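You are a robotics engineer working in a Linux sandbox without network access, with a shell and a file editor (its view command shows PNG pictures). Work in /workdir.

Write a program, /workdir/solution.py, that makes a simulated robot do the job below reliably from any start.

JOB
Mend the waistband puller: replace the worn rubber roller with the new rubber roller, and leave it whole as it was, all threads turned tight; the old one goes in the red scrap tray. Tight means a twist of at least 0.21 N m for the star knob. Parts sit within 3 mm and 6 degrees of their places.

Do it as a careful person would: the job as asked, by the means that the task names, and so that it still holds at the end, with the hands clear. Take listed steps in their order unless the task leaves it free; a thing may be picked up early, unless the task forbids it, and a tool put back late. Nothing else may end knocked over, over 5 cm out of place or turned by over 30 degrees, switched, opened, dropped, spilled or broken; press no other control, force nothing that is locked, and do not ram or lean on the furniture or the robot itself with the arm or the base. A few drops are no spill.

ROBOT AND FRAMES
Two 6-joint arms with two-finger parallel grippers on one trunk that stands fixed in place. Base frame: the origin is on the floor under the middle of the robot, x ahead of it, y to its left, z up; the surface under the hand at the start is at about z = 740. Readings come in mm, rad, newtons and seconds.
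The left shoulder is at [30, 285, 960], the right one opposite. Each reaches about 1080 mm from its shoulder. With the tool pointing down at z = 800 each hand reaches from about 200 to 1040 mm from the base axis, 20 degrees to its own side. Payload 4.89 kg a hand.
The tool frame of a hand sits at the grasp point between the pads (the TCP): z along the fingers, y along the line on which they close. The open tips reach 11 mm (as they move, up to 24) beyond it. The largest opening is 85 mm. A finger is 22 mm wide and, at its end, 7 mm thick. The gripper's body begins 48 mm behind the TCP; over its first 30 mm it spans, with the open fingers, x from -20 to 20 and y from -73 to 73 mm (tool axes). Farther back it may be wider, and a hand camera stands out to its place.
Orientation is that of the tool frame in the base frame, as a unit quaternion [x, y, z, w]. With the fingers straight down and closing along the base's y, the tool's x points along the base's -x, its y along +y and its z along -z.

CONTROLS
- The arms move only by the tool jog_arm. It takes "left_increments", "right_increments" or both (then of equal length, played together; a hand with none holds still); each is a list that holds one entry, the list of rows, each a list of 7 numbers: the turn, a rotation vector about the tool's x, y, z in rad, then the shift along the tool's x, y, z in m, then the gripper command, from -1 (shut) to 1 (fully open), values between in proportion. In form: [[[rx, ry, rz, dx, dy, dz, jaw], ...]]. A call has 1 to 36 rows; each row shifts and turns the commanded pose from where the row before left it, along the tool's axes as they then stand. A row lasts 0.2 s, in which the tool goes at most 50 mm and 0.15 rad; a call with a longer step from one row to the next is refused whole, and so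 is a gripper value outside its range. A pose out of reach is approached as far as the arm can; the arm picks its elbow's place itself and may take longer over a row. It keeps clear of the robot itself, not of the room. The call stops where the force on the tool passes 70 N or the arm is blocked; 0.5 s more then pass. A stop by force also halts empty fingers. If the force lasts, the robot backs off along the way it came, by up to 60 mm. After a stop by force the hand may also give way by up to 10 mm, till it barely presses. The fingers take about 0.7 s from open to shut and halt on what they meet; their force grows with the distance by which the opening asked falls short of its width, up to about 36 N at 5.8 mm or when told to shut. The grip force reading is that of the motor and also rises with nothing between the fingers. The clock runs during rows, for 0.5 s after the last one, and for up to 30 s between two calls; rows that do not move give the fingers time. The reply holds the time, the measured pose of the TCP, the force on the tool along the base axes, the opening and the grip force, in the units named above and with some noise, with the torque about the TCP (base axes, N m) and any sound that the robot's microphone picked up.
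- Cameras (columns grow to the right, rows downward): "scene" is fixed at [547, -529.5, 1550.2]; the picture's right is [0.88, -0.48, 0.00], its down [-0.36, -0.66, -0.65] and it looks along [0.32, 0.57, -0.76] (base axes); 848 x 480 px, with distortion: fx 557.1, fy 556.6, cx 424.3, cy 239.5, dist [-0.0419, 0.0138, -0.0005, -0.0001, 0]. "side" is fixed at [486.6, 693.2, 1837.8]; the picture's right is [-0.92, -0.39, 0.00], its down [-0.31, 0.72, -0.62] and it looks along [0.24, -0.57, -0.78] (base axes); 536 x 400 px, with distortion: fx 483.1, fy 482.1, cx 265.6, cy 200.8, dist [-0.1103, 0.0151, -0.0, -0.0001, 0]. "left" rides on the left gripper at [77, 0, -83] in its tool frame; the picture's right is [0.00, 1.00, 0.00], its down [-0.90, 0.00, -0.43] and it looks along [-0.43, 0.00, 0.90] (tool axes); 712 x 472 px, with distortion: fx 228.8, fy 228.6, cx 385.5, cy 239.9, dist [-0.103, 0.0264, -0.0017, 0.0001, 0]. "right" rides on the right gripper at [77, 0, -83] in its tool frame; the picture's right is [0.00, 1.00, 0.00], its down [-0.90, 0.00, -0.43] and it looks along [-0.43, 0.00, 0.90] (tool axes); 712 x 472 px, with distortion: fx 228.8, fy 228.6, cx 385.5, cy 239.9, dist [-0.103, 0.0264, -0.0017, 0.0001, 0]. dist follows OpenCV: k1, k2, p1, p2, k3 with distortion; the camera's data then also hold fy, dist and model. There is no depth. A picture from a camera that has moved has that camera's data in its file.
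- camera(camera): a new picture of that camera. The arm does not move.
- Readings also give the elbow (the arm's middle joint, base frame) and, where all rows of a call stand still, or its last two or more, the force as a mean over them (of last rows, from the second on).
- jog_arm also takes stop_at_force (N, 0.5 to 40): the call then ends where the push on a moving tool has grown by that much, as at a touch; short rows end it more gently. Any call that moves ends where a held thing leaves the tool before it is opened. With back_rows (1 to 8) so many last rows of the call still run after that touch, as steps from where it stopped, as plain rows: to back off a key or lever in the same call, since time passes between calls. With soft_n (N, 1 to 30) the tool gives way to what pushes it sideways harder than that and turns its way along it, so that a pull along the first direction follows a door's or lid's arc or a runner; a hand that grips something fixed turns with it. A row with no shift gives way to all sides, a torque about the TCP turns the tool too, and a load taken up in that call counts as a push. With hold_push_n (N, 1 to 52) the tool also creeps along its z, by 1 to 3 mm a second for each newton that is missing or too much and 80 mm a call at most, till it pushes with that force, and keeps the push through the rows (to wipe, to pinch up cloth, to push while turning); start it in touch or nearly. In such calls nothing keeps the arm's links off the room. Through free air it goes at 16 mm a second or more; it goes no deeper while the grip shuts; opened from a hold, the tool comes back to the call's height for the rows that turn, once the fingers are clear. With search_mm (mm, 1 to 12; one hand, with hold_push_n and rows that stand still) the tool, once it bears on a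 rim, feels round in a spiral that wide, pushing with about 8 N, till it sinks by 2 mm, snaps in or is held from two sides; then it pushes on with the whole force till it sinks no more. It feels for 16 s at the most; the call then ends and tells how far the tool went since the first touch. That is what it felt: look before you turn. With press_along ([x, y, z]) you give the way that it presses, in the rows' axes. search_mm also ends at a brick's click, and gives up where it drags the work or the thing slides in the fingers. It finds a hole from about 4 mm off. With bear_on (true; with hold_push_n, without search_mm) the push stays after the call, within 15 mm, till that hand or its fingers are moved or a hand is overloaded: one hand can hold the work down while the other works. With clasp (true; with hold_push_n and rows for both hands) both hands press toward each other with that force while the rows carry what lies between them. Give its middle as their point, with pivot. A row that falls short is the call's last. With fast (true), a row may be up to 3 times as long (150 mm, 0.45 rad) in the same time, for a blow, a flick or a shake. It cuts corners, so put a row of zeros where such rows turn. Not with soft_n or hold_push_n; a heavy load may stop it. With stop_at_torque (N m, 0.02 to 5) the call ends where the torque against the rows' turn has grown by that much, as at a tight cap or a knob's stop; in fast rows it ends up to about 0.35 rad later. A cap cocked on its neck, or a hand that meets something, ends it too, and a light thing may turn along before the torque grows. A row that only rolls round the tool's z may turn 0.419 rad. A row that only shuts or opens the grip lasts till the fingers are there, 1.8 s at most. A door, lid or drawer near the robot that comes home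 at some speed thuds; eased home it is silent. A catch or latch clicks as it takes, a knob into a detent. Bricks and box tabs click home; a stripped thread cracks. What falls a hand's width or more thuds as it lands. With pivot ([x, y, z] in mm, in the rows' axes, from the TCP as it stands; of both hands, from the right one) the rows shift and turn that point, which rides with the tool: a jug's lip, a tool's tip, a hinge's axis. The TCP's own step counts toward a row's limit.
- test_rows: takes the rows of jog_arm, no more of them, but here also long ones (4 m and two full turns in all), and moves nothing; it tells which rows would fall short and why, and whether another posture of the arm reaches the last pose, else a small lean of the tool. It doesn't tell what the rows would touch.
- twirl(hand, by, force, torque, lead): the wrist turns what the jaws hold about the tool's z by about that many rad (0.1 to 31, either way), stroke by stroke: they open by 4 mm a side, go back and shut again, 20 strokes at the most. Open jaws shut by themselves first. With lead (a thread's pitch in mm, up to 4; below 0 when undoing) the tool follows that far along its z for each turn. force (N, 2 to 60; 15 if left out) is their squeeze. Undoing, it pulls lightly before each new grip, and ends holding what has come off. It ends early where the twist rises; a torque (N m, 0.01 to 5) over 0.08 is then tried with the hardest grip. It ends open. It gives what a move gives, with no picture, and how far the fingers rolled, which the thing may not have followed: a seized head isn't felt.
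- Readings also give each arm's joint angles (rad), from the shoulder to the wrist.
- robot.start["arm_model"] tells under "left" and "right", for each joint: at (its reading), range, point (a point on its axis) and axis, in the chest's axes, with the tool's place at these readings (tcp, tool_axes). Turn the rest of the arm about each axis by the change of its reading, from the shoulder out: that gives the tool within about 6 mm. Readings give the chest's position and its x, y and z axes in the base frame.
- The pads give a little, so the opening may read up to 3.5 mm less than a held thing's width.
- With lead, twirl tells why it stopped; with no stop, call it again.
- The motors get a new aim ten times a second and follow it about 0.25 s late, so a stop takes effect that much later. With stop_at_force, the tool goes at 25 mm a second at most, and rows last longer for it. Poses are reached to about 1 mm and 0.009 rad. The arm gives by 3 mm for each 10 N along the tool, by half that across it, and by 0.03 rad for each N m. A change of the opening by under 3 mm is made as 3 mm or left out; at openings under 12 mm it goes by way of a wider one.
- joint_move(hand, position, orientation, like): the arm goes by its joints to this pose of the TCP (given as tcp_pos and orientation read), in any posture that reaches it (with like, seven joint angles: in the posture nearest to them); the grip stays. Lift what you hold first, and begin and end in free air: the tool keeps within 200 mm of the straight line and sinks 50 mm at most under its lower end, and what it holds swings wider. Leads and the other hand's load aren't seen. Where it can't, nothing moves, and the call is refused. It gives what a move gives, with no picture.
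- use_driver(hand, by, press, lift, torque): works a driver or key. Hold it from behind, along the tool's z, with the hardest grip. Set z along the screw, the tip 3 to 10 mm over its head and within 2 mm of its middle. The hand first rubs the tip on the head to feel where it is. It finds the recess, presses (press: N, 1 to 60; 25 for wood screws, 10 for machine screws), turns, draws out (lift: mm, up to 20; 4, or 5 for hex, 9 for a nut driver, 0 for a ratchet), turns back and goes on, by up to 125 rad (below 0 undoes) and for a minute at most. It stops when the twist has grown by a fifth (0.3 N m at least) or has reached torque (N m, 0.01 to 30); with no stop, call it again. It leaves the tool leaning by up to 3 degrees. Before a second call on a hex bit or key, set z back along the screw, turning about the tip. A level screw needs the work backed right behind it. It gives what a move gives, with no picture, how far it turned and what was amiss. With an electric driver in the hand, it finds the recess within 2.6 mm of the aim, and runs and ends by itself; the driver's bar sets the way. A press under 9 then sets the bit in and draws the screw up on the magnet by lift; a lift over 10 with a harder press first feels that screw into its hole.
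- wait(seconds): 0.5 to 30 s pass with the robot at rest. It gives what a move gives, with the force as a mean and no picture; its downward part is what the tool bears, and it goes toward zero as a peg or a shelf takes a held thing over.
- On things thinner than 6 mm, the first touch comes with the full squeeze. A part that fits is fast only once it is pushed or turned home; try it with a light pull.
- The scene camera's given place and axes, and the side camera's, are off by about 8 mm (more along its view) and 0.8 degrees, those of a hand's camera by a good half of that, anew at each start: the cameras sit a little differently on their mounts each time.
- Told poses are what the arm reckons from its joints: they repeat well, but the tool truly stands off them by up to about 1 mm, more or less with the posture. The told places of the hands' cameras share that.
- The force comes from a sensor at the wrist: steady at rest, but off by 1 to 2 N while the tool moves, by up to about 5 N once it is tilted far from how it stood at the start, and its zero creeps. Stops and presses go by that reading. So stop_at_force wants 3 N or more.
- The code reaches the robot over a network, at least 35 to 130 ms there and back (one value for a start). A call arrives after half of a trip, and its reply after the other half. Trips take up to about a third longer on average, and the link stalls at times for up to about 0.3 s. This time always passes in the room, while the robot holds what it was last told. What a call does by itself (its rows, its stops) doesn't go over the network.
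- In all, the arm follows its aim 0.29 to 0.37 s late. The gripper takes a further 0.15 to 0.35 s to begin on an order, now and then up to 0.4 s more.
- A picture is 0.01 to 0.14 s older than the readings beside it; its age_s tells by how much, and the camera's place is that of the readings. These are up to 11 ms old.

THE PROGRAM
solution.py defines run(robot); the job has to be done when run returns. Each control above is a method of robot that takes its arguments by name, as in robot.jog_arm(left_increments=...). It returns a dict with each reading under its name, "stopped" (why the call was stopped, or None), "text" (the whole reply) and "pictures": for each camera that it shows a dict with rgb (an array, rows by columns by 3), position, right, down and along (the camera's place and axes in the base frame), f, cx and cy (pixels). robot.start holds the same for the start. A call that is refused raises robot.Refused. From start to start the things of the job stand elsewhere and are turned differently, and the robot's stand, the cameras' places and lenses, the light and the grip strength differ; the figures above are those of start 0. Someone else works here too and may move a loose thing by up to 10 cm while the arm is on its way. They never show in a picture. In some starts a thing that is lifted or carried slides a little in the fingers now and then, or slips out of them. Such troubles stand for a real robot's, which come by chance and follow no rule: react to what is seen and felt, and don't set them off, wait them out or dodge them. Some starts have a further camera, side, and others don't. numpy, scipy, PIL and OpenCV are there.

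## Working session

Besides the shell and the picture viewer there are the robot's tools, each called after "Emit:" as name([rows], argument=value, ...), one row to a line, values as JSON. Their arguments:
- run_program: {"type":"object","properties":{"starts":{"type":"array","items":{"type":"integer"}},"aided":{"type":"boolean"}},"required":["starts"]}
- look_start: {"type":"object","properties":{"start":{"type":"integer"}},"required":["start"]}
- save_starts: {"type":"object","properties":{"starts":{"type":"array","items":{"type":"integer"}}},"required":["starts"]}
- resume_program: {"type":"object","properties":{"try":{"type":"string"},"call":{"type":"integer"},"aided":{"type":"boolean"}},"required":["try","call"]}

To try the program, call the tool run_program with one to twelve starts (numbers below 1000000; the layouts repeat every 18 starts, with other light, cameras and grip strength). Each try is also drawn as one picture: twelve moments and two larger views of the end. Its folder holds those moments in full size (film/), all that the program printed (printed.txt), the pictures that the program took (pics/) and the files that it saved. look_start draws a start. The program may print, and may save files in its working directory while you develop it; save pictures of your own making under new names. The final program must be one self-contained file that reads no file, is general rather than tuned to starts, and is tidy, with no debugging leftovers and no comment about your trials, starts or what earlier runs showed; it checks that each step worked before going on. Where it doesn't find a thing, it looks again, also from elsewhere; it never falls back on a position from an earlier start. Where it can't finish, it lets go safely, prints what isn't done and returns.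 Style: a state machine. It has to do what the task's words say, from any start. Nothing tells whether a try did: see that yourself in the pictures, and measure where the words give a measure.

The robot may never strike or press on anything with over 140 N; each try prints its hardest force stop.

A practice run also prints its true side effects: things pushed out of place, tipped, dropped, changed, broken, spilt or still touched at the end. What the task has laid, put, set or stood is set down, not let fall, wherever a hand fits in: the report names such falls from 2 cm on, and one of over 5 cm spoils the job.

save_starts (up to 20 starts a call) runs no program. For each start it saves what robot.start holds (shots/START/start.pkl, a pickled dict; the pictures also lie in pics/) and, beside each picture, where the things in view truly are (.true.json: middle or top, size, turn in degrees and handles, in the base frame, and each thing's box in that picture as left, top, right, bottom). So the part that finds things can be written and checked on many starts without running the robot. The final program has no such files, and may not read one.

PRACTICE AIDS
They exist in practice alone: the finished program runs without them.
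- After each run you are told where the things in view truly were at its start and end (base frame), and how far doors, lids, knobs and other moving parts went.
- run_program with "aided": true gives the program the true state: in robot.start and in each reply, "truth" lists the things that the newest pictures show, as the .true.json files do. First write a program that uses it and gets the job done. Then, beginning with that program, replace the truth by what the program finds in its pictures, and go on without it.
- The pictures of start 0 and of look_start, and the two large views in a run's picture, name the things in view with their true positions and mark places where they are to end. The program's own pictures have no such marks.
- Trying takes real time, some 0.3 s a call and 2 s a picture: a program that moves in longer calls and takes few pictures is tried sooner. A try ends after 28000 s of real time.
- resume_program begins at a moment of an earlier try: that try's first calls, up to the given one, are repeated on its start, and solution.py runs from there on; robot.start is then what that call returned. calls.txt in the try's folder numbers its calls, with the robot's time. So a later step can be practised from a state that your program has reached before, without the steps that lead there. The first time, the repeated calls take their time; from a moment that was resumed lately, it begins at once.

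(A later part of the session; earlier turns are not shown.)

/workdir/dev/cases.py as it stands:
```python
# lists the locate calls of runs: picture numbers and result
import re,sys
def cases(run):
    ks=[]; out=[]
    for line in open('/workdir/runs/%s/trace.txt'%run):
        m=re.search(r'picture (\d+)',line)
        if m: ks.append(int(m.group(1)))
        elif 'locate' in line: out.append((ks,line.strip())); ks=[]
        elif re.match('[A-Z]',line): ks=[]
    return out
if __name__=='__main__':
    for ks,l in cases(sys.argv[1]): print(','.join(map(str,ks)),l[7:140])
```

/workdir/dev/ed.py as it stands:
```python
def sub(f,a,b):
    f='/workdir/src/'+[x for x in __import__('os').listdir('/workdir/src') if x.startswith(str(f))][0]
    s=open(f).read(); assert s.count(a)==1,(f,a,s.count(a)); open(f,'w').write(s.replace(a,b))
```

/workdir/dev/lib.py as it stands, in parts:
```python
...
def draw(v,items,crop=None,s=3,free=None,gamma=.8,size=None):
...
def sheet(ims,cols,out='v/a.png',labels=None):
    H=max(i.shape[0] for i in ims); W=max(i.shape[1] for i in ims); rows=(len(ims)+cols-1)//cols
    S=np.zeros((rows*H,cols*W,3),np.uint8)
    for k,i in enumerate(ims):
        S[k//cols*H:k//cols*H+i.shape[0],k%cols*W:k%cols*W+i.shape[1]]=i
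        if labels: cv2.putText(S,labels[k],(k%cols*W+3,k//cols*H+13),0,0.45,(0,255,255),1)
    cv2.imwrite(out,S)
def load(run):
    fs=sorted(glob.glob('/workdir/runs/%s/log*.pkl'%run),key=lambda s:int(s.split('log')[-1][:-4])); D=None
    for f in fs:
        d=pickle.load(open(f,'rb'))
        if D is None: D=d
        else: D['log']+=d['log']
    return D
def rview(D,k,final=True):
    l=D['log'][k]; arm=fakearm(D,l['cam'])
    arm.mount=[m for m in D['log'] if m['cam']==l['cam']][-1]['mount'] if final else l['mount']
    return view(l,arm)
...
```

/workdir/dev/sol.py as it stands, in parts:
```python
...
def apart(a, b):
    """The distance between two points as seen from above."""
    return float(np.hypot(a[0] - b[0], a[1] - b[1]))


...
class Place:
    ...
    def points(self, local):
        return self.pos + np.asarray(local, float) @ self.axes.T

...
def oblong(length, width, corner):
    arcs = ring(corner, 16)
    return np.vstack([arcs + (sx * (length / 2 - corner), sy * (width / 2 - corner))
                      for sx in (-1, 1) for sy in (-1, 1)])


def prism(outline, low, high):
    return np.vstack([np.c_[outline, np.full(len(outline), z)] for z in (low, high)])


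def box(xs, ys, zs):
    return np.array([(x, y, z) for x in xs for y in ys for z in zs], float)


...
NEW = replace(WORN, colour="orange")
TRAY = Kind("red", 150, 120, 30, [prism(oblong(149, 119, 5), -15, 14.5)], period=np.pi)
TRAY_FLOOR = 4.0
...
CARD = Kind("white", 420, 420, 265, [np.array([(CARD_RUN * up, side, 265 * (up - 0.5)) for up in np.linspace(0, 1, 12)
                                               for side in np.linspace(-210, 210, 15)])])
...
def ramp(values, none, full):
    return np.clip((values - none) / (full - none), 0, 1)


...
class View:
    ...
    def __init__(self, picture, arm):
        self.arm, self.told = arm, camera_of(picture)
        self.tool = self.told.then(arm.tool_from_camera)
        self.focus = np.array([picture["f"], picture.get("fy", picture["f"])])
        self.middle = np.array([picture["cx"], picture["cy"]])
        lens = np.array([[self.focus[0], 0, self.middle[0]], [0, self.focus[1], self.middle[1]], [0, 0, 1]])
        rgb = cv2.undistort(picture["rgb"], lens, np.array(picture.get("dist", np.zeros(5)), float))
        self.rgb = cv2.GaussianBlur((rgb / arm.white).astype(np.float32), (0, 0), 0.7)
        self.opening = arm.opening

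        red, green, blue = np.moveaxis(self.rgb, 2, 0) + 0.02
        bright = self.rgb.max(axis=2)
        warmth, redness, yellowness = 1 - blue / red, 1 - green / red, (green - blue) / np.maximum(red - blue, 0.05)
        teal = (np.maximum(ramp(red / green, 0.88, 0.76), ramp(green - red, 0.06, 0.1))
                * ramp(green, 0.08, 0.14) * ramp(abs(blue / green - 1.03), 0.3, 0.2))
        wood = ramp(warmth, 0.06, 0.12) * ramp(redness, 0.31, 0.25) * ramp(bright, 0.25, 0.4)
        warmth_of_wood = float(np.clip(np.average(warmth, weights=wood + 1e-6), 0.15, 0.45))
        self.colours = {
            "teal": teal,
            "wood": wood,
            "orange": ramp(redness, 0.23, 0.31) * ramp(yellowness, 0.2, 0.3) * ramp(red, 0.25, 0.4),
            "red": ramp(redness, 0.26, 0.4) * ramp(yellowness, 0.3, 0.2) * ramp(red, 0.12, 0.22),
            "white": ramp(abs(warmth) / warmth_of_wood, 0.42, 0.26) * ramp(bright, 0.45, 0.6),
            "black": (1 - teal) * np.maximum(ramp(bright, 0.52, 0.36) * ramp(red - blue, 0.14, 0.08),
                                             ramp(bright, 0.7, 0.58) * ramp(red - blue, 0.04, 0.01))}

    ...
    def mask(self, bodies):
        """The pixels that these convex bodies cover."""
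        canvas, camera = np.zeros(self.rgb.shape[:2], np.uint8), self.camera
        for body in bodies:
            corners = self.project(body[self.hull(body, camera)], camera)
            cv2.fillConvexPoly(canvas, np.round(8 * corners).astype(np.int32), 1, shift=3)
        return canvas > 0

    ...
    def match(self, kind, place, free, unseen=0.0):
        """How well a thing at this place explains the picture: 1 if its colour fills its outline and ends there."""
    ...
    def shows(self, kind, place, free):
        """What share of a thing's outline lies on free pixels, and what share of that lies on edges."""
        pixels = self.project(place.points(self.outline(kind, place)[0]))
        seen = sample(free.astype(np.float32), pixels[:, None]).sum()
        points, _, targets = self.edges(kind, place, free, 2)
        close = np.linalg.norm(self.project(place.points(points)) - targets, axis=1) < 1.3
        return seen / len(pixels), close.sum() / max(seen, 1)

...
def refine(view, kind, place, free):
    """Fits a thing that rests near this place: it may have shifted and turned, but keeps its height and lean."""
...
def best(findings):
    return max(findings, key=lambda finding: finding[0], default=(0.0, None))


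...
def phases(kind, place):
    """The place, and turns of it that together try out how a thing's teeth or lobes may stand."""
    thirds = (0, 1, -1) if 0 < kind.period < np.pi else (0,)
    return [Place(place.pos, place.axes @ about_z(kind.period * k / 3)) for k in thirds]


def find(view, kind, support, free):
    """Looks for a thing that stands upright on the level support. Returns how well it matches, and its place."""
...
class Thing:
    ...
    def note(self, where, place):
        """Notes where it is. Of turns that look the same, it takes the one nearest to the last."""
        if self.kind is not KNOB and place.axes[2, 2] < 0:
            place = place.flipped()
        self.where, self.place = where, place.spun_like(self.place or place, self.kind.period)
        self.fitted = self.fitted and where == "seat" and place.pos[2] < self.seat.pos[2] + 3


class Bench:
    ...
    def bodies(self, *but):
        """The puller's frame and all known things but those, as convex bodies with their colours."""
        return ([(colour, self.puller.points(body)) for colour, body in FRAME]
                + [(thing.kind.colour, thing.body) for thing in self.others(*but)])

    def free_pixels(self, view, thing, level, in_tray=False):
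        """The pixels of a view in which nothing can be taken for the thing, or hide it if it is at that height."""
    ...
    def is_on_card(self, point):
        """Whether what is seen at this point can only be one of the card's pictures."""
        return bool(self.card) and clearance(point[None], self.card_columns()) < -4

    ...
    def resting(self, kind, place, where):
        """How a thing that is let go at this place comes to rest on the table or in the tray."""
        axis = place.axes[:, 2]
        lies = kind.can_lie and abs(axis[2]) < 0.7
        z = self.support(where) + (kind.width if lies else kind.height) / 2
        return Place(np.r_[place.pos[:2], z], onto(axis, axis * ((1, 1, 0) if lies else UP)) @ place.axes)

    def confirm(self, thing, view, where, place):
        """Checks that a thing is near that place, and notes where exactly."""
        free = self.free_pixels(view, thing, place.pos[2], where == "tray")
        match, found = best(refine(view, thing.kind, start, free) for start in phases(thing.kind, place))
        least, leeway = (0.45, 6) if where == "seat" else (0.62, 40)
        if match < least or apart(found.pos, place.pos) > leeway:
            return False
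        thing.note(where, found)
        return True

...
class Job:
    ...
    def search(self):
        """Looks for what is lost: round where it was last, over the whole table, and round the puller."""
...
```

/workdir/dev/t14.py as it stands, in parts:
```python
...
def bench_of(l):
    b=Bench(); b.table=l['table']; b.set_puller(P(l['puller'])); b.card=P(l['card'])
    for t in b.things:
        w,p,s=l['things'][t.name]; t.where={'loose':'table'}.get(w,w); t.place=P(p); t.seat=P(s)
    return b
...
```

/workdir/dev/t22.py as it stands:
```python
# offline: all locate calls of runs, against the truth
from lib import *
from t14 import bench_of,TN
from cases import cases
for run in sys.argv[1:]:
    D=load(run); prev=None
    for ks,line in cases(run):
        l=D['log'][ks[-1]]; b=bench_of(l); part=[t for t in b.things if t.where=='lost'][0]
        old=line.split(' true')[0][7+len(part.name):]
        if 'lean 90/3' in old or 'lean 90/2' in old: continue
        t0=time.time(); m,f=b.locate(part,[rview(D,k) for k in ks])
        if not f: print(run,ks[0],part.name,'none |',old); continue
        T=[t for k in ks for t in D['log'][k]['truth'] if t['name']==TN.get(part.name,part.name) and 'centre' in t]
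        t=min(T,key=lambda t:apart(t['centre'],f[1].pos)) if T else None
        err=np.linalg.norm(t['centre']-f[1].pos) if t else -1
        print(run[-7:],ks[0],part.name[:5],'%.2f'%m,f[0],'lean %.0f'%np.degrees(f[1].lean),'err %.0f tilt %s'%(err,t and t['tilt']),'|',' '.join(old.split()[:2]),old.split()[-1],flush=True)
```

View /workdir/v/a.png

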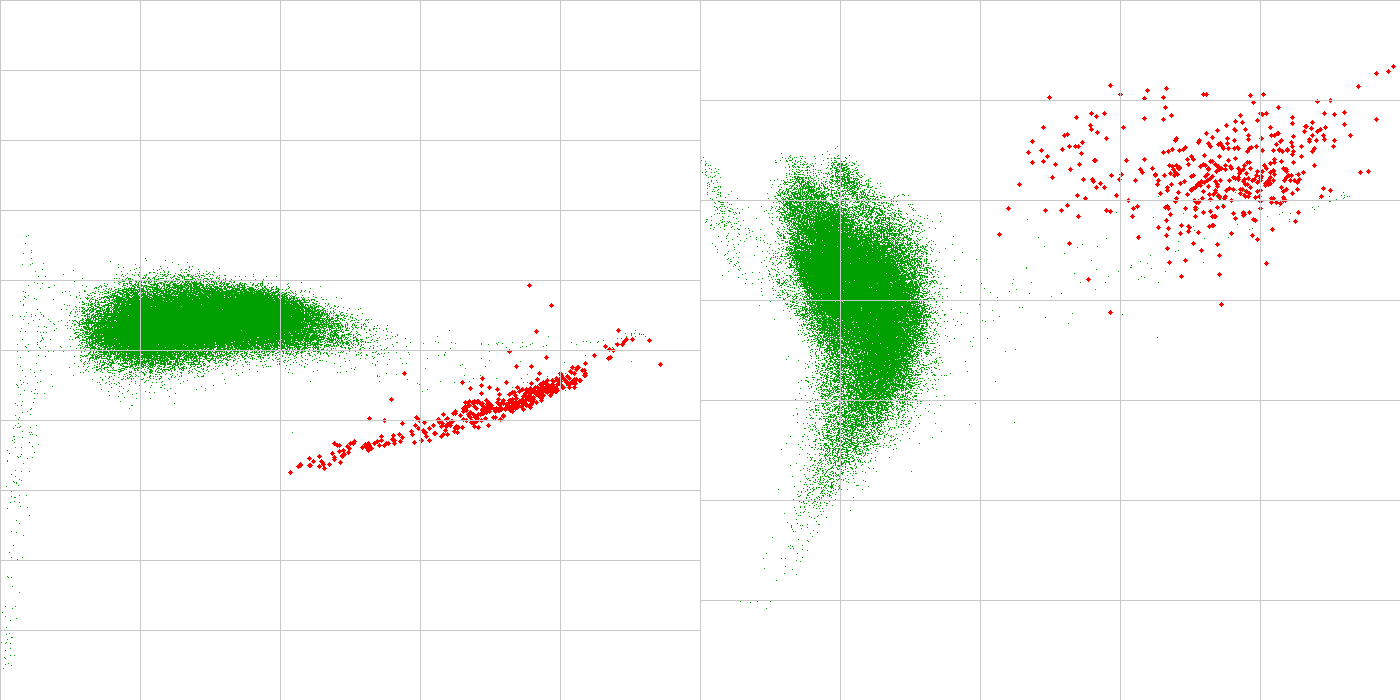

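```bash
cd /workdir && cat dev/ed.py && cat > dev/t26.py <<'E'
# offline: spot of tray and new roller on the first ten pictures
from lib import *
from t14 import bench_of
from multiprocessing import Pool
def one(run):
    D=load(run)
    if not D or 'things' not in D['log'][0] or len(D['log'])<12: return None
    k0=[k for k,l in enumerate(D['log']) if l['tag'] not in('survey','gauge')][0]
    b=bench_of(D['log'][k0]); views=[rview(D,k) for k in range(k0)]; out=[]
    for t in (b.tray,b.new):
        old=t.place; t.where='lost'; level=b.table+t.kind.height/2
        found=[find(v,t.kind,b.table,b.free_pixels(v,t,level)) for v in views]
        found=[f for f in found if f[1] and not b.is_on_card(f[1].pos)]
        m,p=best(found); t.note('table',p)
        good=[f[0] for f in found if apart(f[1].pos,p.pos)<15]; bad=[f[0] for f in found if apart(f[1].pos,p.pos)>=15]
        out.append('%s best %.2f med %.2f false %.2f d %.1f'%(t.name[:3],m,np.median(good),max(bad+[0]),apart(p.pos,old.pos) if old else -1))
    return run+' '+' | '.join(out)
if __name__=='__main__':
    runs=sorted(r.split('/')[1] for r in glob.glob('runs/0[12]*_start*') if r[5:8]>='016')
    for r in Pool(4).map(one,runs):
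        if r: print(r)
E
python3 dev/t26.py > v/spot_old.txt; cd dev; python3 - <<'E'
from ed import *
sub(30,'''        wood = ramp(warmth''','''        orange = np.maximum(ramp(redness, 0.23, 0.31), ramp(red - green, 0.13, 0.18) * ramp(yellowness, 0.46, 0.41))
        wood = ramp(warmth''')
sub(30,'''"orange": ramp(redness, 0.23, 0.31) * ramp(yellowness, 0.2, 0.3) * ramp(red, 0.25, 0.4),''','''"orange": orange * ramp(yellowness, 0.2, 0.28) * ramp(red, 0.25, 0.4),''')
E
cd ..; python3 dev/t26.py > v/spot_new.txt; paste <(cat v/spot_old.txt) <(cut -d'|' -f2 v/spot_new.txt); python3 dev/t22.py 021_start105
```

```text
def sub(f,a,b):
    f='/workdir/src/'+[x for x in __import__('os').listdir('/workdir/src') if x.startswith(str(f))][0]
    s=open(f).read(); assert s.count(a)==1,(f,a,s.count(a)); open(f,'w').write(s.replace(a,b))
016_start1 scr best 1.00 med 0.97 false 0.09 d 0.0 | new best 0.99 med 0.96 false 0.05 d 1.6	 new best 1.00 med 0.99 false 0.04 d 0.7
016_start12 scr best 0.94 med 0.90 false 0.00 d 0.0 | new best 1.00 med 1.00 false 0.00 d 0.2	 new best 1.00 med 1.00 false 0.00 d 0.3
016_start13 scr best 0.99 med 0.91 false 0.32 d 0.0 | new best 1.00 med 0.98 false 0.00 d 0.2	 new best 1.00 med 1.00 false 0.00 d 0.8
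016_start14 scr best 1.00 med 0.96 false 0.54 d 9.9 | new best 1.00 med 0.98 false 1.00 d 15.9	 new best 1.00 med 0.97 false 1.00 d 1.3
016_start17 scr best 0.98 med 0.91 false 0.54 d 0.0 | new best 1.00 med 0.99 false 0.12 d 0.0	 new best 1.00 med 0.99 false 0.13 d 0.0
016_start6 scr best 1.00 med 1.00 false 0.90 d 0.0 | new best 1.00 med 0.99 false 0.14 d 8.7	 new best 1.00 med 0.99 false 0.14 d 8.6
016_start7 scr best 0.92 med 0.90 false 0.00 d 0.0 | new best 0.75 med 0.49 false 0.00 d 1.7	 new best 1.00 med 1.00 false 0.00 d 1.0
016_start8 scr best 1.00 med 1.00 false 0.11 d 0.0 | new best 1.00 med 0.96 false 0.00 d 0.1	 new best 1.00 med 0.96 false 0.00 d 0.2
017_start11 scr best 1.00 med 0.99 false 0.74 d 0.0 | new best 1.00 med 0.99 false 0.00 d 0.0	 new best 1.00 med 1.00 false 0.00 d 0.8
017_start15 scr best 1.00 med 0.99 false 0.13 d 0.0 | new best 1.00 med 0.99 false 0.00 d 0.0	 new best 1.00 med 0.99 false 0.09 d 0.1
017_start2 scr best 0.97 med 0.89 false 0.50 d 0.0 | new best 1.00 med 0.91 false 0.14 d 0.0	 new best 1.00 med 0.92 false 0.14 d 0.1
017_start4 scr best 1.00 med 0.91 false 0.03 d 8.3 | new best 1.00 med 1.00 false 0.00 d 0.0	 new best 1.00 med 1.00 false 0.00 d 0.0
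018_start11 scr best 1.00 med 0.99 false 0.00 d 0.0 | new best 1.00 med 0.99 false 0.00 d 0.0	 new best 1.00 med 1.00 false 0.00 d 0.3
018_start15 scr best 1.00 med 0.99 false 0.61 d 0.0 | new best 1.00 med 0.99 false 0.12 d 0.0	 new best 1.00 med 0.99 false 0.13 d 0.2
018_start3 scr best 0.97 med 0.90 false 0.52 d 0.0 | new best 0.99 med 0.98 false 0.05 d 4.6	 new best 1.00 med 0.98 false 0.05 d 3.9
018_start9 scr best 0.99 med 0.96 false 0.00 d 0.0 | new best 1.00 med 0.98 false 0.00 d 0.0	 new best 1.00 med 0.98 false 0.07 d 0.1
019_start15 scr best 1.00 med 0.99 false 0.34 d 0.0 | new best 1.00 med 0.99 false 0.00 d 0.0	 new best 1.00 med 0.99 false 0.05 d 0.1
019_start3 scr best 0.98 med 0.86 false 0.51 d 0.0 | new best 0.99 med 0.99 false 0.00 d 0.0	 new best 1.00 med 0.99 false 0.03 d 0.8
019_start6 scr best 1.00 med 0.99 false 0.38 d 0.0 | new best 1.00 med 0.99 false 0.11 d 0.0	 new best 1.00 med 0.99 false 0.11 d 0.1
019_start9 scr best 0.99 med 0.97 false 0.00 d 0.0 | new best 1.00 med 0.98 false 0.15 d 0.0	 new best 1.00 med 0.98 false 0.16 d 0.5
020_start0 scr best 1.00 med 0.96 false 0.49 d 0.0 | new best 1.00 med 1.00 false 0.00 d 0.0	 new best 1.00 med 1.00 false 0.00 d 0.1
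020_start10 scr best 1.00 med 0.91 false 0.26 d 0.0 | new best 1.00 med 0.99 false 0.00 d 0.0	 new best 1.00 med 0.98 false 0.00 d 0.7
020_start13 scr best 0.99 med 0.90 false 0.29 d 0.0 | new best 1.00 med 0.98 false 0.00 d 0.0	 new best 1.00 med 1.00 false 0.00 d 1.2
020_start5 scr best 1.00 med 0.92 false 0.00 d 0.0 | new best 0.93 med 0.89 false 0.00 d 0.0	 new best 0.93 med 0.89 false 0.00 d 0.0
021_start100 scr best 1.00 med 0.94 false 0.41 d 0.0 | new best 1.00 med 1.00 false 0.00 d 0.0	 new best 1.00 med 1.00 false 0.00 d 0.6
021_start101 scr best 1.00 med 0.98 false 0.71 d 0.0 | new best 0.98 med 0.87 false 0.00 d 0.0	 new best 1.00 med 0.99 false 0.00 d 0.7
021_start102 scr best 0.94 med 0.88 false 0.00 d 0.0 | new best 1.00 med 1.00 false 0.00 d 0.0	 new best 1.00 med 1.00 false 0.00 d 0.2
021_start103 scr best 0.87 med 0.60 false 0.48 d 0.0 | new best 0.97 med 0.92 false 0.00 d 0.0	 new best 1.00 med 1.00 false 0.00 d 2.1
021_start104 scr best 1.00 med 0.97 false 0.80 d 0.0 | new best 1.00 med 0.99 false 0.00 d 7.1	 new best 1.00 med 0.99 false 0.00 d 1.8
021_start105 scr best 1.00 med 0.98 false 0.21 d 0.0 | new best 0.66 med 0.59 false 0.00 d -1.0	 new best 1.00 med 1.00 false 0.00 d -1.0
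021_start106 scr best 0.93 med 0.88 false 0.43 d 0.0 | new best 0.99 med 0.97 false 0.00 d 0.0	 new best 1.00 med 1.00 false 0.00 d 0.0
021_start107 scr best 0.99 med 0.98 false 0.51 d 0.0 | new best 1.00 med 0.99 false 0.09 d 0.0	 new best 1.00 med 0.99 false 0.09 d 0.4
021_start108 scr best 0.99 med 0.92 false 0.32 d 0.0 | new best 0.99 med 0.96 false 0.00 d 0.0	 new best 1.00 med 1.00 false 0.00 d 0.2
021_start109 scr best 0.99 med 0.94 false 0.04 d 0.0 | new best 1.00 med 1.00 false 0.07 d 0.0	 new best 1.00 med 1.00 false 0.04 d 0.7
021_start110 scr best 0.98 med 0.89 false 0.22 d 0.0 | new best 1.00 med 0.99 false 0.00 d 0.0	 new best 1.00 med 1.00 false 0.00 d 0.1
021_start111 scr best 0.99 med 0.91 false 0.19 d 0.0 | new best 0.99 med 0.96 false 0.00 d 0.0	 new best 1.00 med 0.96 false 0.00 d 0.3
tart105 10 new r 0.87 table lean 180 err -1 tilt None | 0.44 table 0/None
tart105 14 new r 0.89 table lean 0 err -1 tilt None | 0.58 table 0/None
tart105 18 new r 1.00 table lean 0 err -1 tilt None | 0.65 table 0/None
tart105 23 new r 1.00 table lean 0 err -1 tilt None | 0.72 table 0/None
tart105 28 new r 0.87 table lean 180 err -1 tilt None | 0.46 astray 162/-123
tart105 32 new r 0.89 table lean 0 err -1 tilt None | 0.59 table 0/None
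tart105 36 new r 1.00 table lean 0 err -1 tilt None | 0.67 table 0/None
tart105 40 new r 1.00 table lean 0 err -1 tilt None | 0.61 table 0/None
tart105 44 new r 1.00 table lean 0 err -1 tilt None | 0.65 table 0/None
tart105 49 new r 1.00 table lean 0 err -1 tilt None | 0.67 table 0/None
tart105 54 new r 0.88 table lean 180 err -1 tilt None | 0.46 table 0/None
tart105 58 new r 0.90 table lean 0 err -1 tilt None | 0.62 table 0/None
```

```bash
cd /workdir && cat runs/021_*/trace.txt runs/020_*/trace.txt | grep -E "^ +confirm" | awk '{k=""; for(i=2;i<NF-1;i++) k=k" "$i; gsub(/first |second /,"",k); n[k]++; if(!(k in m)||$NF<m[k]) m[k]=$NF; if($NF>M[k]) M[k]=$NF; s[k]+=$NF} END{for(k in n) printf "%s n=%d min %.2f mean %.2f max %.2f\n",k,n[k],m[k],s[k]/n[k],M[k]}' | sort; for r in runs/021_*; do echo $r $(grep -c SEARCH $r/trace.txt) $(grep -E "confirm nylon gear seat" $r/trace.txt | awk '{print $NF}'); done
```

```text
 bearing plate seat True n=29 min 0.96 mean 0.99 max 1.00
 bearing plate table True n=28 min 0.94 mean 0.98 max 1.00
 new roller seat True n=14 min 0.84 mean 0.99 max 1.00
 new roller table True n=19 min 0.94 mean 0.98 max 1.00
 nylon gear seat True n=30 min 0.50 mean 0.83 max 0.99
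 nylon gear table True n=35 min 0.93 mean 0.96 max 0.99
 scrap tray table True n=28 min 0.63 mean 0.89 max 1.00
 star knob seat True n=59 min 0.90 mean 0.96 max 0.98
 star knob table True n=72 min 0.86 mean 0.96 max 0.99
 worn roller seat True n=37 min 0.90 mean 0.99 max 1.00
 worn roller table True n=3 min 0.89 mean 0.96 max 0.99
 worn roller tray True n=27 min 0.92 mean 0.97 max 0.99
runs/021_start100 0 0.98 0.85
runs/021_start101 0 0.98 0.91
runs/021_start102 1 0.95 0.79
runs/021_start103 1 0.90 0.75
runs/021_start104 0 0.57 0.64
runs/021_start105 2 0.50 0.58
runs/021_start106 1 0.97 0.85
runs/021_start107 0 0.96 0.81
runs/021_start108 1 0.96 0.77
runs/021_start109 0 0.98 0.80
runs/021_start110 1 0.99 0.89
runs/021_start111 1 0.54 0.67
```

```bash
cd /workdir && cat > dev/t27.py <<'E'
# the weakest confirmations of a thing, with its colour map
from lib import *
from t14 import bench_of
import re
def confirms(pat,runs='runs/02*_start*'):
    out=[]
    for r in sorted(glob.glob(runs)):
        try: lines=open(r+'/trace.txt').readlines()
        except OSError: continue
        for line in lines:
            m=re.search(r'picture (\d+)',line)
            if m: k=int(m.group(1))
            m=re.search(r'confirm (.*) (seat|table|tray) \w+ match (.*)',line)
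            if m and re.search(pat,line): out.append((float(m.group(3)),r[5:],k,m.group(1),m.group(2)))
    return sorted(out)
def redo(c):
    m0,run,k,name,w=c; D=load(run); l=D['log'][k]; v=rview(D,k); b=bench_of(l); t=[t for t in b.things if t.name==name][0]
    pl=t.seat if w=='seat' else b.resting(t.kind,t.place,w); free=b.free_pixels(v,t,pl.pos[2],w=='tray')
    m,p=best(refine(v,t.kind,s,free) for s in phases(t.kind,pl)); return m,p,v,t,free,pl
if __name__=='__main__':
    A=[];B=[];lab=[]
    for c in confirms(sys.argv[1])[:5]:
        m,p,v,t,free,pl=redo(c); A.append(draw(v,[(t.kind,p)],'auto',3,free,size=280)); lab.append('%s %d %.2f>%.2f m%.2f s%.2f'%(c[1][-3:],c[2],c[0],m,v.match(t.kind,p,free),v.shows(t.kind,p,free)[1]))
        v.rgb=np.dstack([v.colours[t.kind.colour]]*3); B.append(draw(v,[(t.kind,p)],'auto',3,size=280))
    sheet(A+B,5,out=sys.argv[2],labels=lab+['']*5)
E
python3 dev/t27.py 'gear seat' v/a.png; python3 dev/t27.py 'scrap tray' v/b.png; python3 -c "
import cv2,numpy as np
cv2.imwrite('v/a.png',np.vstack([cv2.imread('v/a.png'),cv2.imread('v/b.png')]))"
```

```text
(no output)
```

View /workdir/v/a.png

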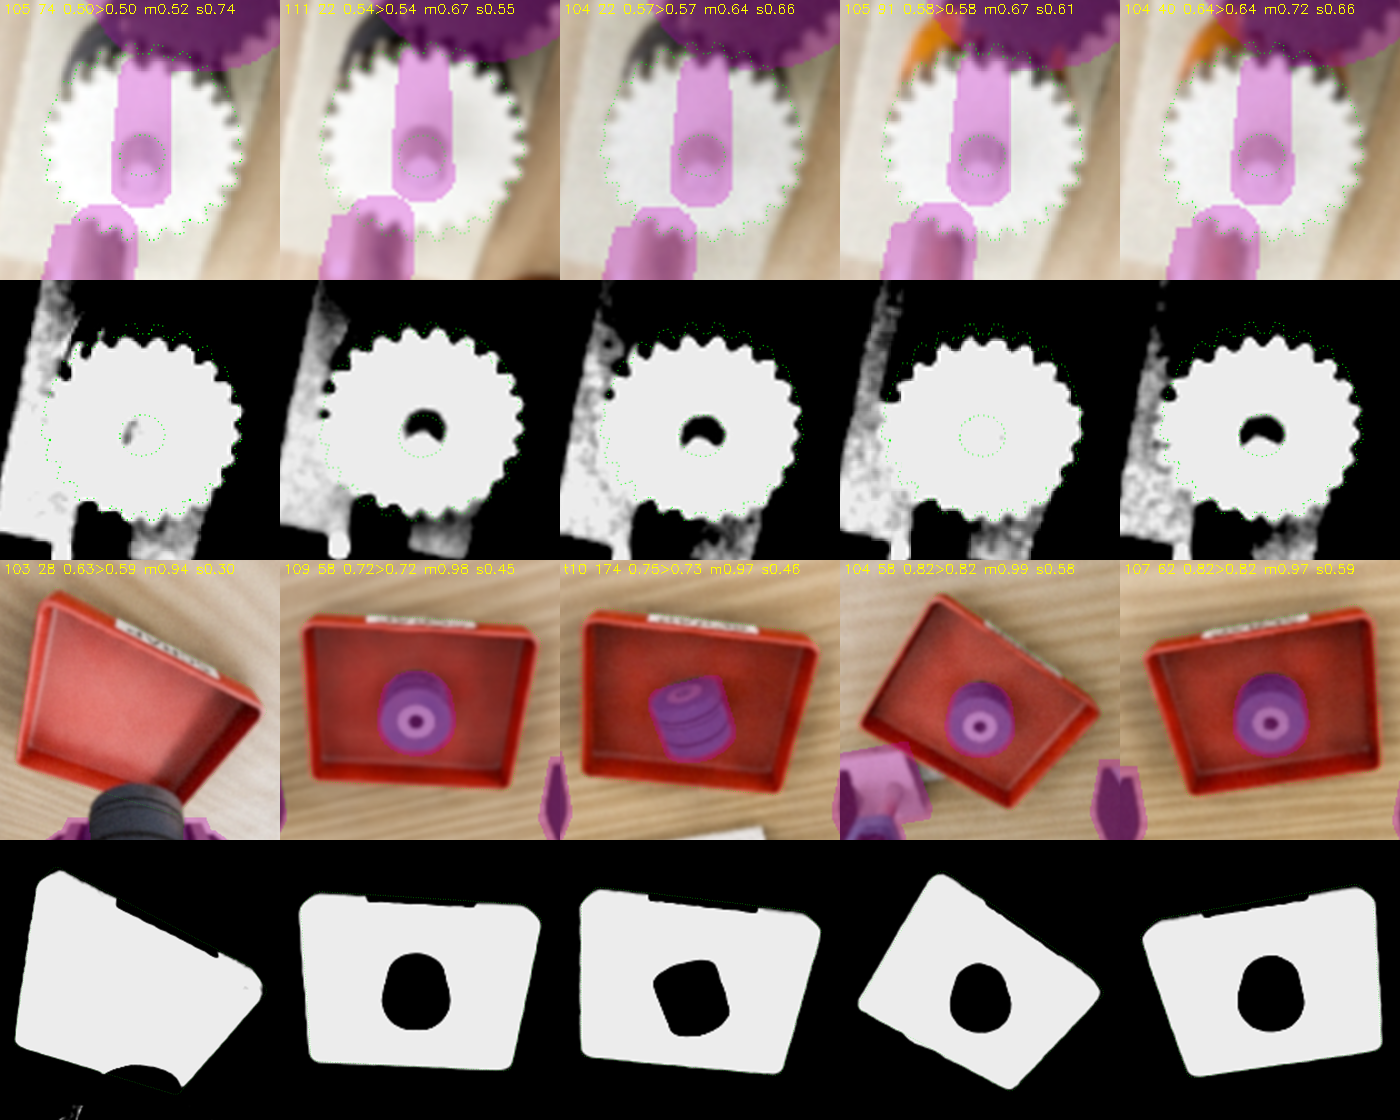

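```bash
cd /workdir && cat > dev/t28.py <<'E'
from lib import *
from t27 import *
C=confirms('scrap tray'); R=[redo(c) for c in C[:6]+C[8::4]]
def kind(L,W,top,r,inset=0):
    return replace(TRAY,pieces=[np.vstack([prism(oblong(L,W,r),top-4,top),prism(oblong(L-2*inset,W-2*inset,r),-15,-14)])])
for a in [(149,119,14.5,5),(150,120,15,5),(150,120,15,8),(151,121,15,6),(152,122,15,6),(152,122,15,6,1),(150,120,15,5,1),(150,120,15,5,2),(148,118,15,5)]:
    K=kind(*a); out=[]
    for m,p,v,t,free,pl in R:
        m2,p2=refine(v,K,pl,free); out.append(v.shows(K,p2,free)[1])
    print(a,np.array(out),'%.2f'%np.mean(out))
ims=[]
for m,p,v,t,free,pl in R[:2]:
    ims.append(draw(v,[(TRAY,p)],'auto',4,size=700))
sheet(ims,2)
E
python3 dev/t28.py
```

```text
(149, 119, 14.5, 5) [0.3  0.45 0.48 0.59 0.57 0.62 0.63 0.67 0.6  0.64 0.7 ] 0.57
(150, 120, 15, 5) [0.1  0.12 0.19 0.19 0.31 0.43 0.38 0.43 0.21 0.32 0.53] 0.29
(150, 120, 15, 8) [0.19 0.2  0.34 0.29 0.36 0.37 0.45 0.36 0.21 0.36 0.59] 0.34
(151, 121, 15, 6) [0.05 0.04 0.07 0.14 0.16 0.29 0.22 0.08 0.1  0.29 0.46] 0.17
(152, 122, 15, 6) [0.14 0.02 0.04 0.18 0.11 0.45 0.09 0.1  0.05 0.15 0.05] 0.13
(152, 122, 15, 6, 1) [0.12 0.07 0.02 0.34 0.21 0.39 0.12 0.17 0.05 0.3  0.17] 0.18
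(150, 120, 15, 5, 1) [0.12 0.33 0.31 0.41 0.36 0.4  0.51 0.47 0.24 0.35 0.55] 0.37
(150, 120, 15, 5, 2) [0.35 0.6  0.47 0.55 0.53 0.58 0.61 0.54 0.43 0.44 0.57] 0.52
(148, 118, 15, 5) [0.52 0.6  0.63 0.71 0.67 0.7  0.67 0.71 0.67 0.67 0.7 ] 0.66
```

View /workdir/v/a.png

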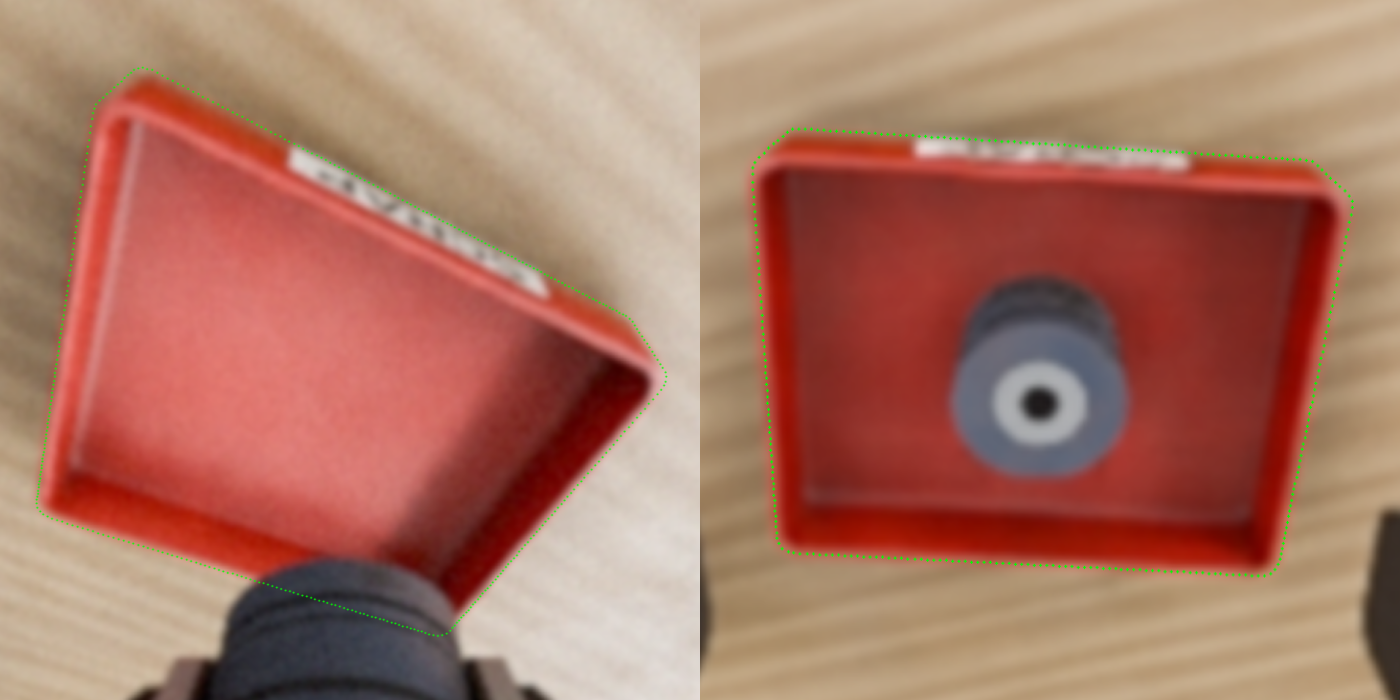

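```bash
cd /workdir && sed -i 's/^for a in \[.*/for a in [(148,118,14.5,5),(147,117,15,5),(147,117,14.5,5),(147,117,14,7),(148,118,14,7),(148,118,14,7,1),(146,116,15,5),(147.5,117.5,14.5,6),(149,119,13,7,1)]:/' dev/t28.py && python3 dev/t28.py
```

```text
(148, 118, 14.5, 5) [0.61 0.64 0.73 0.71 0.75 0.77 0.69 0.7  0.67 0.68 0.69] 0.69
(147, 117, 15, 5) [0.64 0.74 0.83 0.76 0.79 0.77 0.76 0.76 0.7  0.76 0.62] 0.74
(147, 117, 14.5, 5) [0.65 0.81 0.82 0.77 0.78 0.79 0.78 0.8  0.7  0.78 0.71] 0.76
(147, 117, 14, 7) [0.64 0.79 0.79 0.8  0.75 0.78 0.79 0.81 0.77 0.7  0.73] 0.76
(148, 118, 14, 7) [0.64 0.68 0.78 0.75 0.77 0.76 0.71 0.74 0.69 0.73 0.65] 0.72
(148, 118, 14, 7, 1) [0.68 0.66 0.81 0.77 0.74 0.76 0.71 0.83 0.72 0.76 0.63] 0.73
(146, 116, 15, 5) [0.65 0.82 0.8  0.8  0.78 0.77 0.79 0.82 0.77 0.68 0.73] 0.76
(147.5, 117.5, 14.5, 6) [0.66 0.72 0.83 0.74 0.75 0.78 0.74 0.75 0.7  0.73 0.62] 0.73
(149, 119, 13, 7, 1) [0.66 0.66 0.73 0.74 0.76 0.78 0.72 0.83 0.72 0.74 0.66] 0.73
```

```bash
cd /workdir/dev && python3 - <<'E'
from ed import *
sub(20,'prism(oblong(149, 119, 5), -15, 14.5)','prism(oblong(147, 117, 6), -15, 14.5)')
sub(30,'"red": ramp(redness, 0.26, 0.4)','"red": ramp(redness, 0.2, 0.32)')
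sub(50,'(0.45, 6) if where == "seat"','(0.3, 6) if where == "seat"')
E
cd ..; cat > dev/t29.py <<'E'
# how much of the bare table is taken for a colour
from lib import *
from t14 import bench_of
from multiprocessing import Pool
def one(run):
    D=load(run); out=[]
    if not D or 'things' not in D['log'][0] or len(D['log'])<12: return []
    for k,l in list(enumerate(D['log']))[10:62:2]:
        b=bench_of(l)
        if any(t.where=='lost' for t in b.things): continue
        v=rview(D,k); area=v.mask([box(np.linspace(600,980,12),np.linspace(-330,330,12),(b.table,))])
        fr=v.free([bd for _,bd in b.bodies()]+[b.card.points(CARD.corners),b.card.points(box((0,193),(-210,210),(-132,132)))],margin=8)&area
        if fr.sum()>3000: out.append([run,k]+[float((v.colours[c][fr]>.4).mean()) for c in('white','black','red','orange','teal')])
    return out
if __name__=='__main__':
    runs=sorted(r.split('/')[1] for r in glob.glob('runs/0[12]*_start*') if r[5:8]>='016')
    R=sum(Pool(4).map(one,runs),[]); ims=[];lab=[]
    for i,c in enumerate(('white','black','red','orange','teal')):
        S=sorted(R,key=lambda r:-r[2+i]); seen=[]; top=[]
        for r in S:
            if r[0] not in seen: seen.append(r[0]); top.append(r)
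        print(c,[(r[0],r[1],round(r[2+i],3)) for r in top[:5]])
        if i<2:
          for r in top[:4]:
            v=rview(load(r[0]),r[1]); a=(np.clip(v.rgb/1.15,0,1)*255)[...,::-1].astype(np.uint8); m=cv2.cvtColor((255*v.colours[c]).astype(np.uint8),cv2.COLOR_GRAY2BGR)
            ims+=[cv2.resize(x,None,fx=.5,fy=.5,interpolation=cv2.INTER_AREA) for x in(a,m)]; lab+=['%s %d'%(r[0],r[1]),c]
    sheet(ims,4,labels=lab)
E
python3 dev/t29.py
```

```text
white [('021_start103', 24, 0.073), ('016_start17', 24, 0.07), ('016_start12', 24, 0.062), ('016_start8', 24, 0.06), ('016_start7', 24, 0.05)]
black [('021_start100', 28, 0.098), ('021_start101', 28, 0.053), ('018_start15', 58, 0.033), ('017_start11', 18, 0.026), ('021_start111', 20, 0.026)]
red [('021_start104', 34, 0.009), ('018_start3', 50, 0.0), ('016_start1', 10, 0.0), ('016_start12', 10, 0.0), ('016_start13', 10, 0.0)]
orange [('021_start104', 32, 0.052), ('016_start12', 32, 0.036), ('021_start110', 32, 0.026), ('016_start6', 32, 0.018), ('016_start13', 32, 0.017)]
teal [('021_start104', 20, 0.283), ('021_start110', 20, 0.264), ('016_start14', 20, 0.261), ('016_start8', 20, 0.256), ('016_start17', 20, 0.247)]
```

View /workdir/v/a.png

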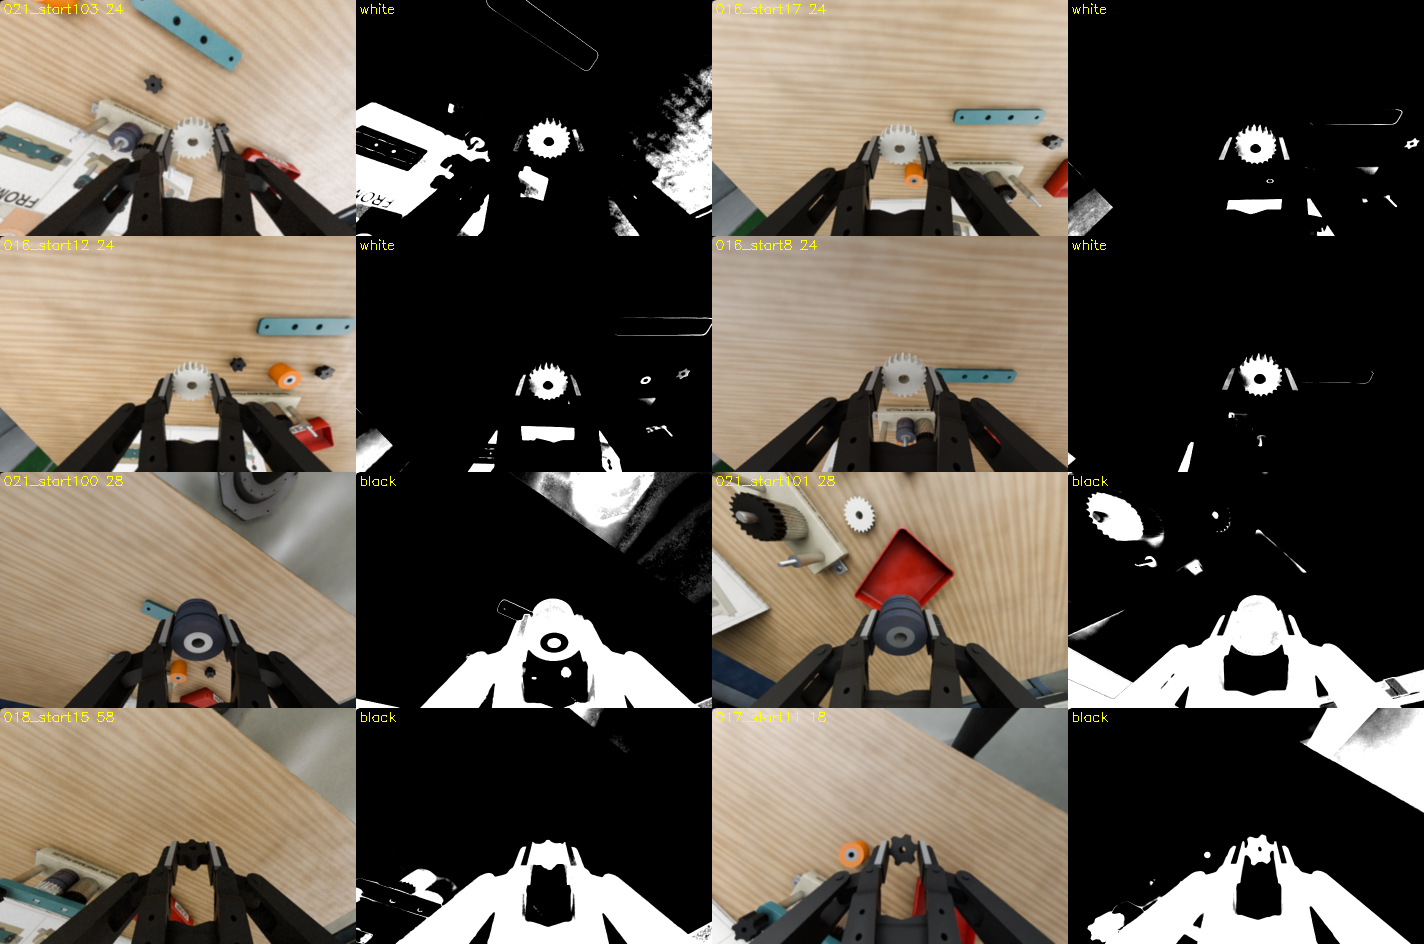

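```bash
cd /workdir && for s in 103 111 108 110; do echo == $s; grep -v picture runs/021_start$s/trace.txt | grep -B6 -A8 "TROUBLE" | grep -E "est |locate|TROUBLE|jog" | cut -c1-170; done; for s in 102 106; do echo == $s; grep -v picture runs/021_start$s/trace.txt | grep -B3 -A8 "TROUBLE" | cut -c1-230; done
```

```text
== 103
     est table [ 710.7 -286.1  757.9] yaw 35.0 lean 0.0 hold None true None
     #145 jog_arm r {'stop_at_force': 5.0} [709.9, -286.6, 767.9] F [-0.5, -0.1, 0.8] Tz -0.01 open 63.8 
  TROUBLE the fingers missed the new roller
     est lost [ 710.7 -286.1  757.9] yaw 35.0 lean 0.0 hold None true None
     #148 jog_arm r {'stop_at_force': 15} [710.1, -286.2, 880.6] F [-0.3, -1.2, 0.1] Tz -0.03 open 63.8 
     locate new roller 0.94 table [ 774. -332.  758.] lean 0/None true [] cpu 3
== 111
     est table [939.7 -21.  756.8] yaw 57.7 lean 0.0 hold None true None
     #141 jog_arm r {'stop_at_force': 5.0} [936.0, -21.2, 769.6] F [0.8, -0.3, 1.2] Tz 0.03 open 64.4 
  TROUBLE the fingers missed the new roller
     est lost [939.7 -21.  756.8] yaw 57.7 lean 0.0 hold None true None
     #144 jog_arm r {'stop_at_force': 15} [936.5, -21.1, 879.7] F [1.6, -1.0, -0.3] Tz 0.03 open 64.4 
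     locate new roller 0.96 table [962.  75. 757.] lean 0/None true [] cpu 4
== 108
     est table [801.4  60.5 749. ] yaw -54.2 lean 0.0 hold None true None
     #247 jog_arm r {'stop_at_force': 5.0} [801.0, 60.2, 766.2] F [0.0, -0.1, -0.4] Tz 0.01 open 49.3 
  TROUBLE the fingers missed the first star knob
     est lost [801.4  60.5 749. ] yaw -54.2 lean 0.0 hold None true None
     #250 jog_arm r {'stop_at_force': 15} [801.5, 60.5, 882.8] F [-0.2, 0.0, -0.4] Tz 0.02 open 48.8 
     locate first star knob 0.96 table [731.  41. 749.] lean 0/None true [] cpu 6
== 110
     est table [701.4 -80.3 749.2] yaw -53.6 lean 0.0 hold None true None
     #240 jog_arm r {'stop_at_force': 5.0} [701.2, -80.5, 767.4] F [0.9, -1.0, -0.2] Tz 0.03 open 49.3 
  TROUBLE the fingers missed the second star knob
     est lost [701.4 -80.3 749.2] yaw -53.6 lean 0.0 hold None true None
     #243 jog_arm r {'stop_at_force': 15} [701.2, -80.7, 880.2] F [1.1, -1.1, -0.7] Tz 0.03 open 48.7 
     locate second star knob 0.98 table [711.  -6. 749.] lean 0/None true [] cpu 6
== 102
     est hand [619.8 -20.1 861.4] yaw -89.8 lean 0.9 hold [-0.3 -0.1 21.1] true None
SET_DOWN t=626 #90 bearing plate -> table
     #92 jog_arm r {'stop_at_force': 4} [620.0, -20.4, 819.4] F [0.8, 0.2, 0.9] Tz 0.0 open 21.1 stopped in row 16 (right hand): the held thing left the tool; the commanded pose is now the measured one
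  TROUBLE the right arm stopped on its way (stopped in row 16 (right hand): the held thing left the tool; the commanded pose is now the measured one)
RECOVER t=631 #92 bearing plate -> table
     #94 jog_arm r {'stop_at_force': 15} [619.8, -19.9, 882.2] F [0.2, 0.2, -0.3] Tz -0.01 open 49.9 
CHOOSE t=638 #94 bearing plate -> table
SEARCH t=638 #94 bearing plate -> table
     locate bearing plate 0.96 table [620. -21. 745.] lean 180/90 true [] cpu 7
CHOOSE t=669 #105 bearing plate -> table
PLAN t=669 #105 nylon gear -> table
     grip right yaw 75 tilt 0.00 open 64 goal table cpu 0.8
== 106
     est hand [ 770.1 -264.3  758.2] yaw -4.0 lean 0.1 hold [0.5 0.2 9.5] true None
LIFT t=830 #157 new roller -> seat
     #158 jog_arm r {'stop_at_force': 40} [770.5, -264.1, 819.7] F [0.0, 0.0, 0.2] Tz -0.04 open 26.7 stopped in row 14 (right hand): the held thing left the tool; the commanded pose is now the measured one
  TROUBLE the right arm stopped on its way (stopped in row 14 (right hand): the held thing left the tool; the commanded pose is now the measured one)
RECOVER t=833 #158 new roller -> seat
     #160 jog_arm r {'stop_at_force': 15} [770.3, -263.9, 881.7] F [0.4, 0.0, 0.7] Tz -0.05 open 64.5 
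CHOOSE t=840 #160 new roller -> seat
SEARCH t=840 #160 new roller -> seat
     locate new roller 0.99 table [ 770. -268.  758.] lean 0/None true [] cpu 3
CHOOSE t=872 #171 new roller -> seat
PLAN t=872 #171 new roller -> seat
     grip right yaw 0 tilt 0.00 open 64 goal seat cpu 1.0
```

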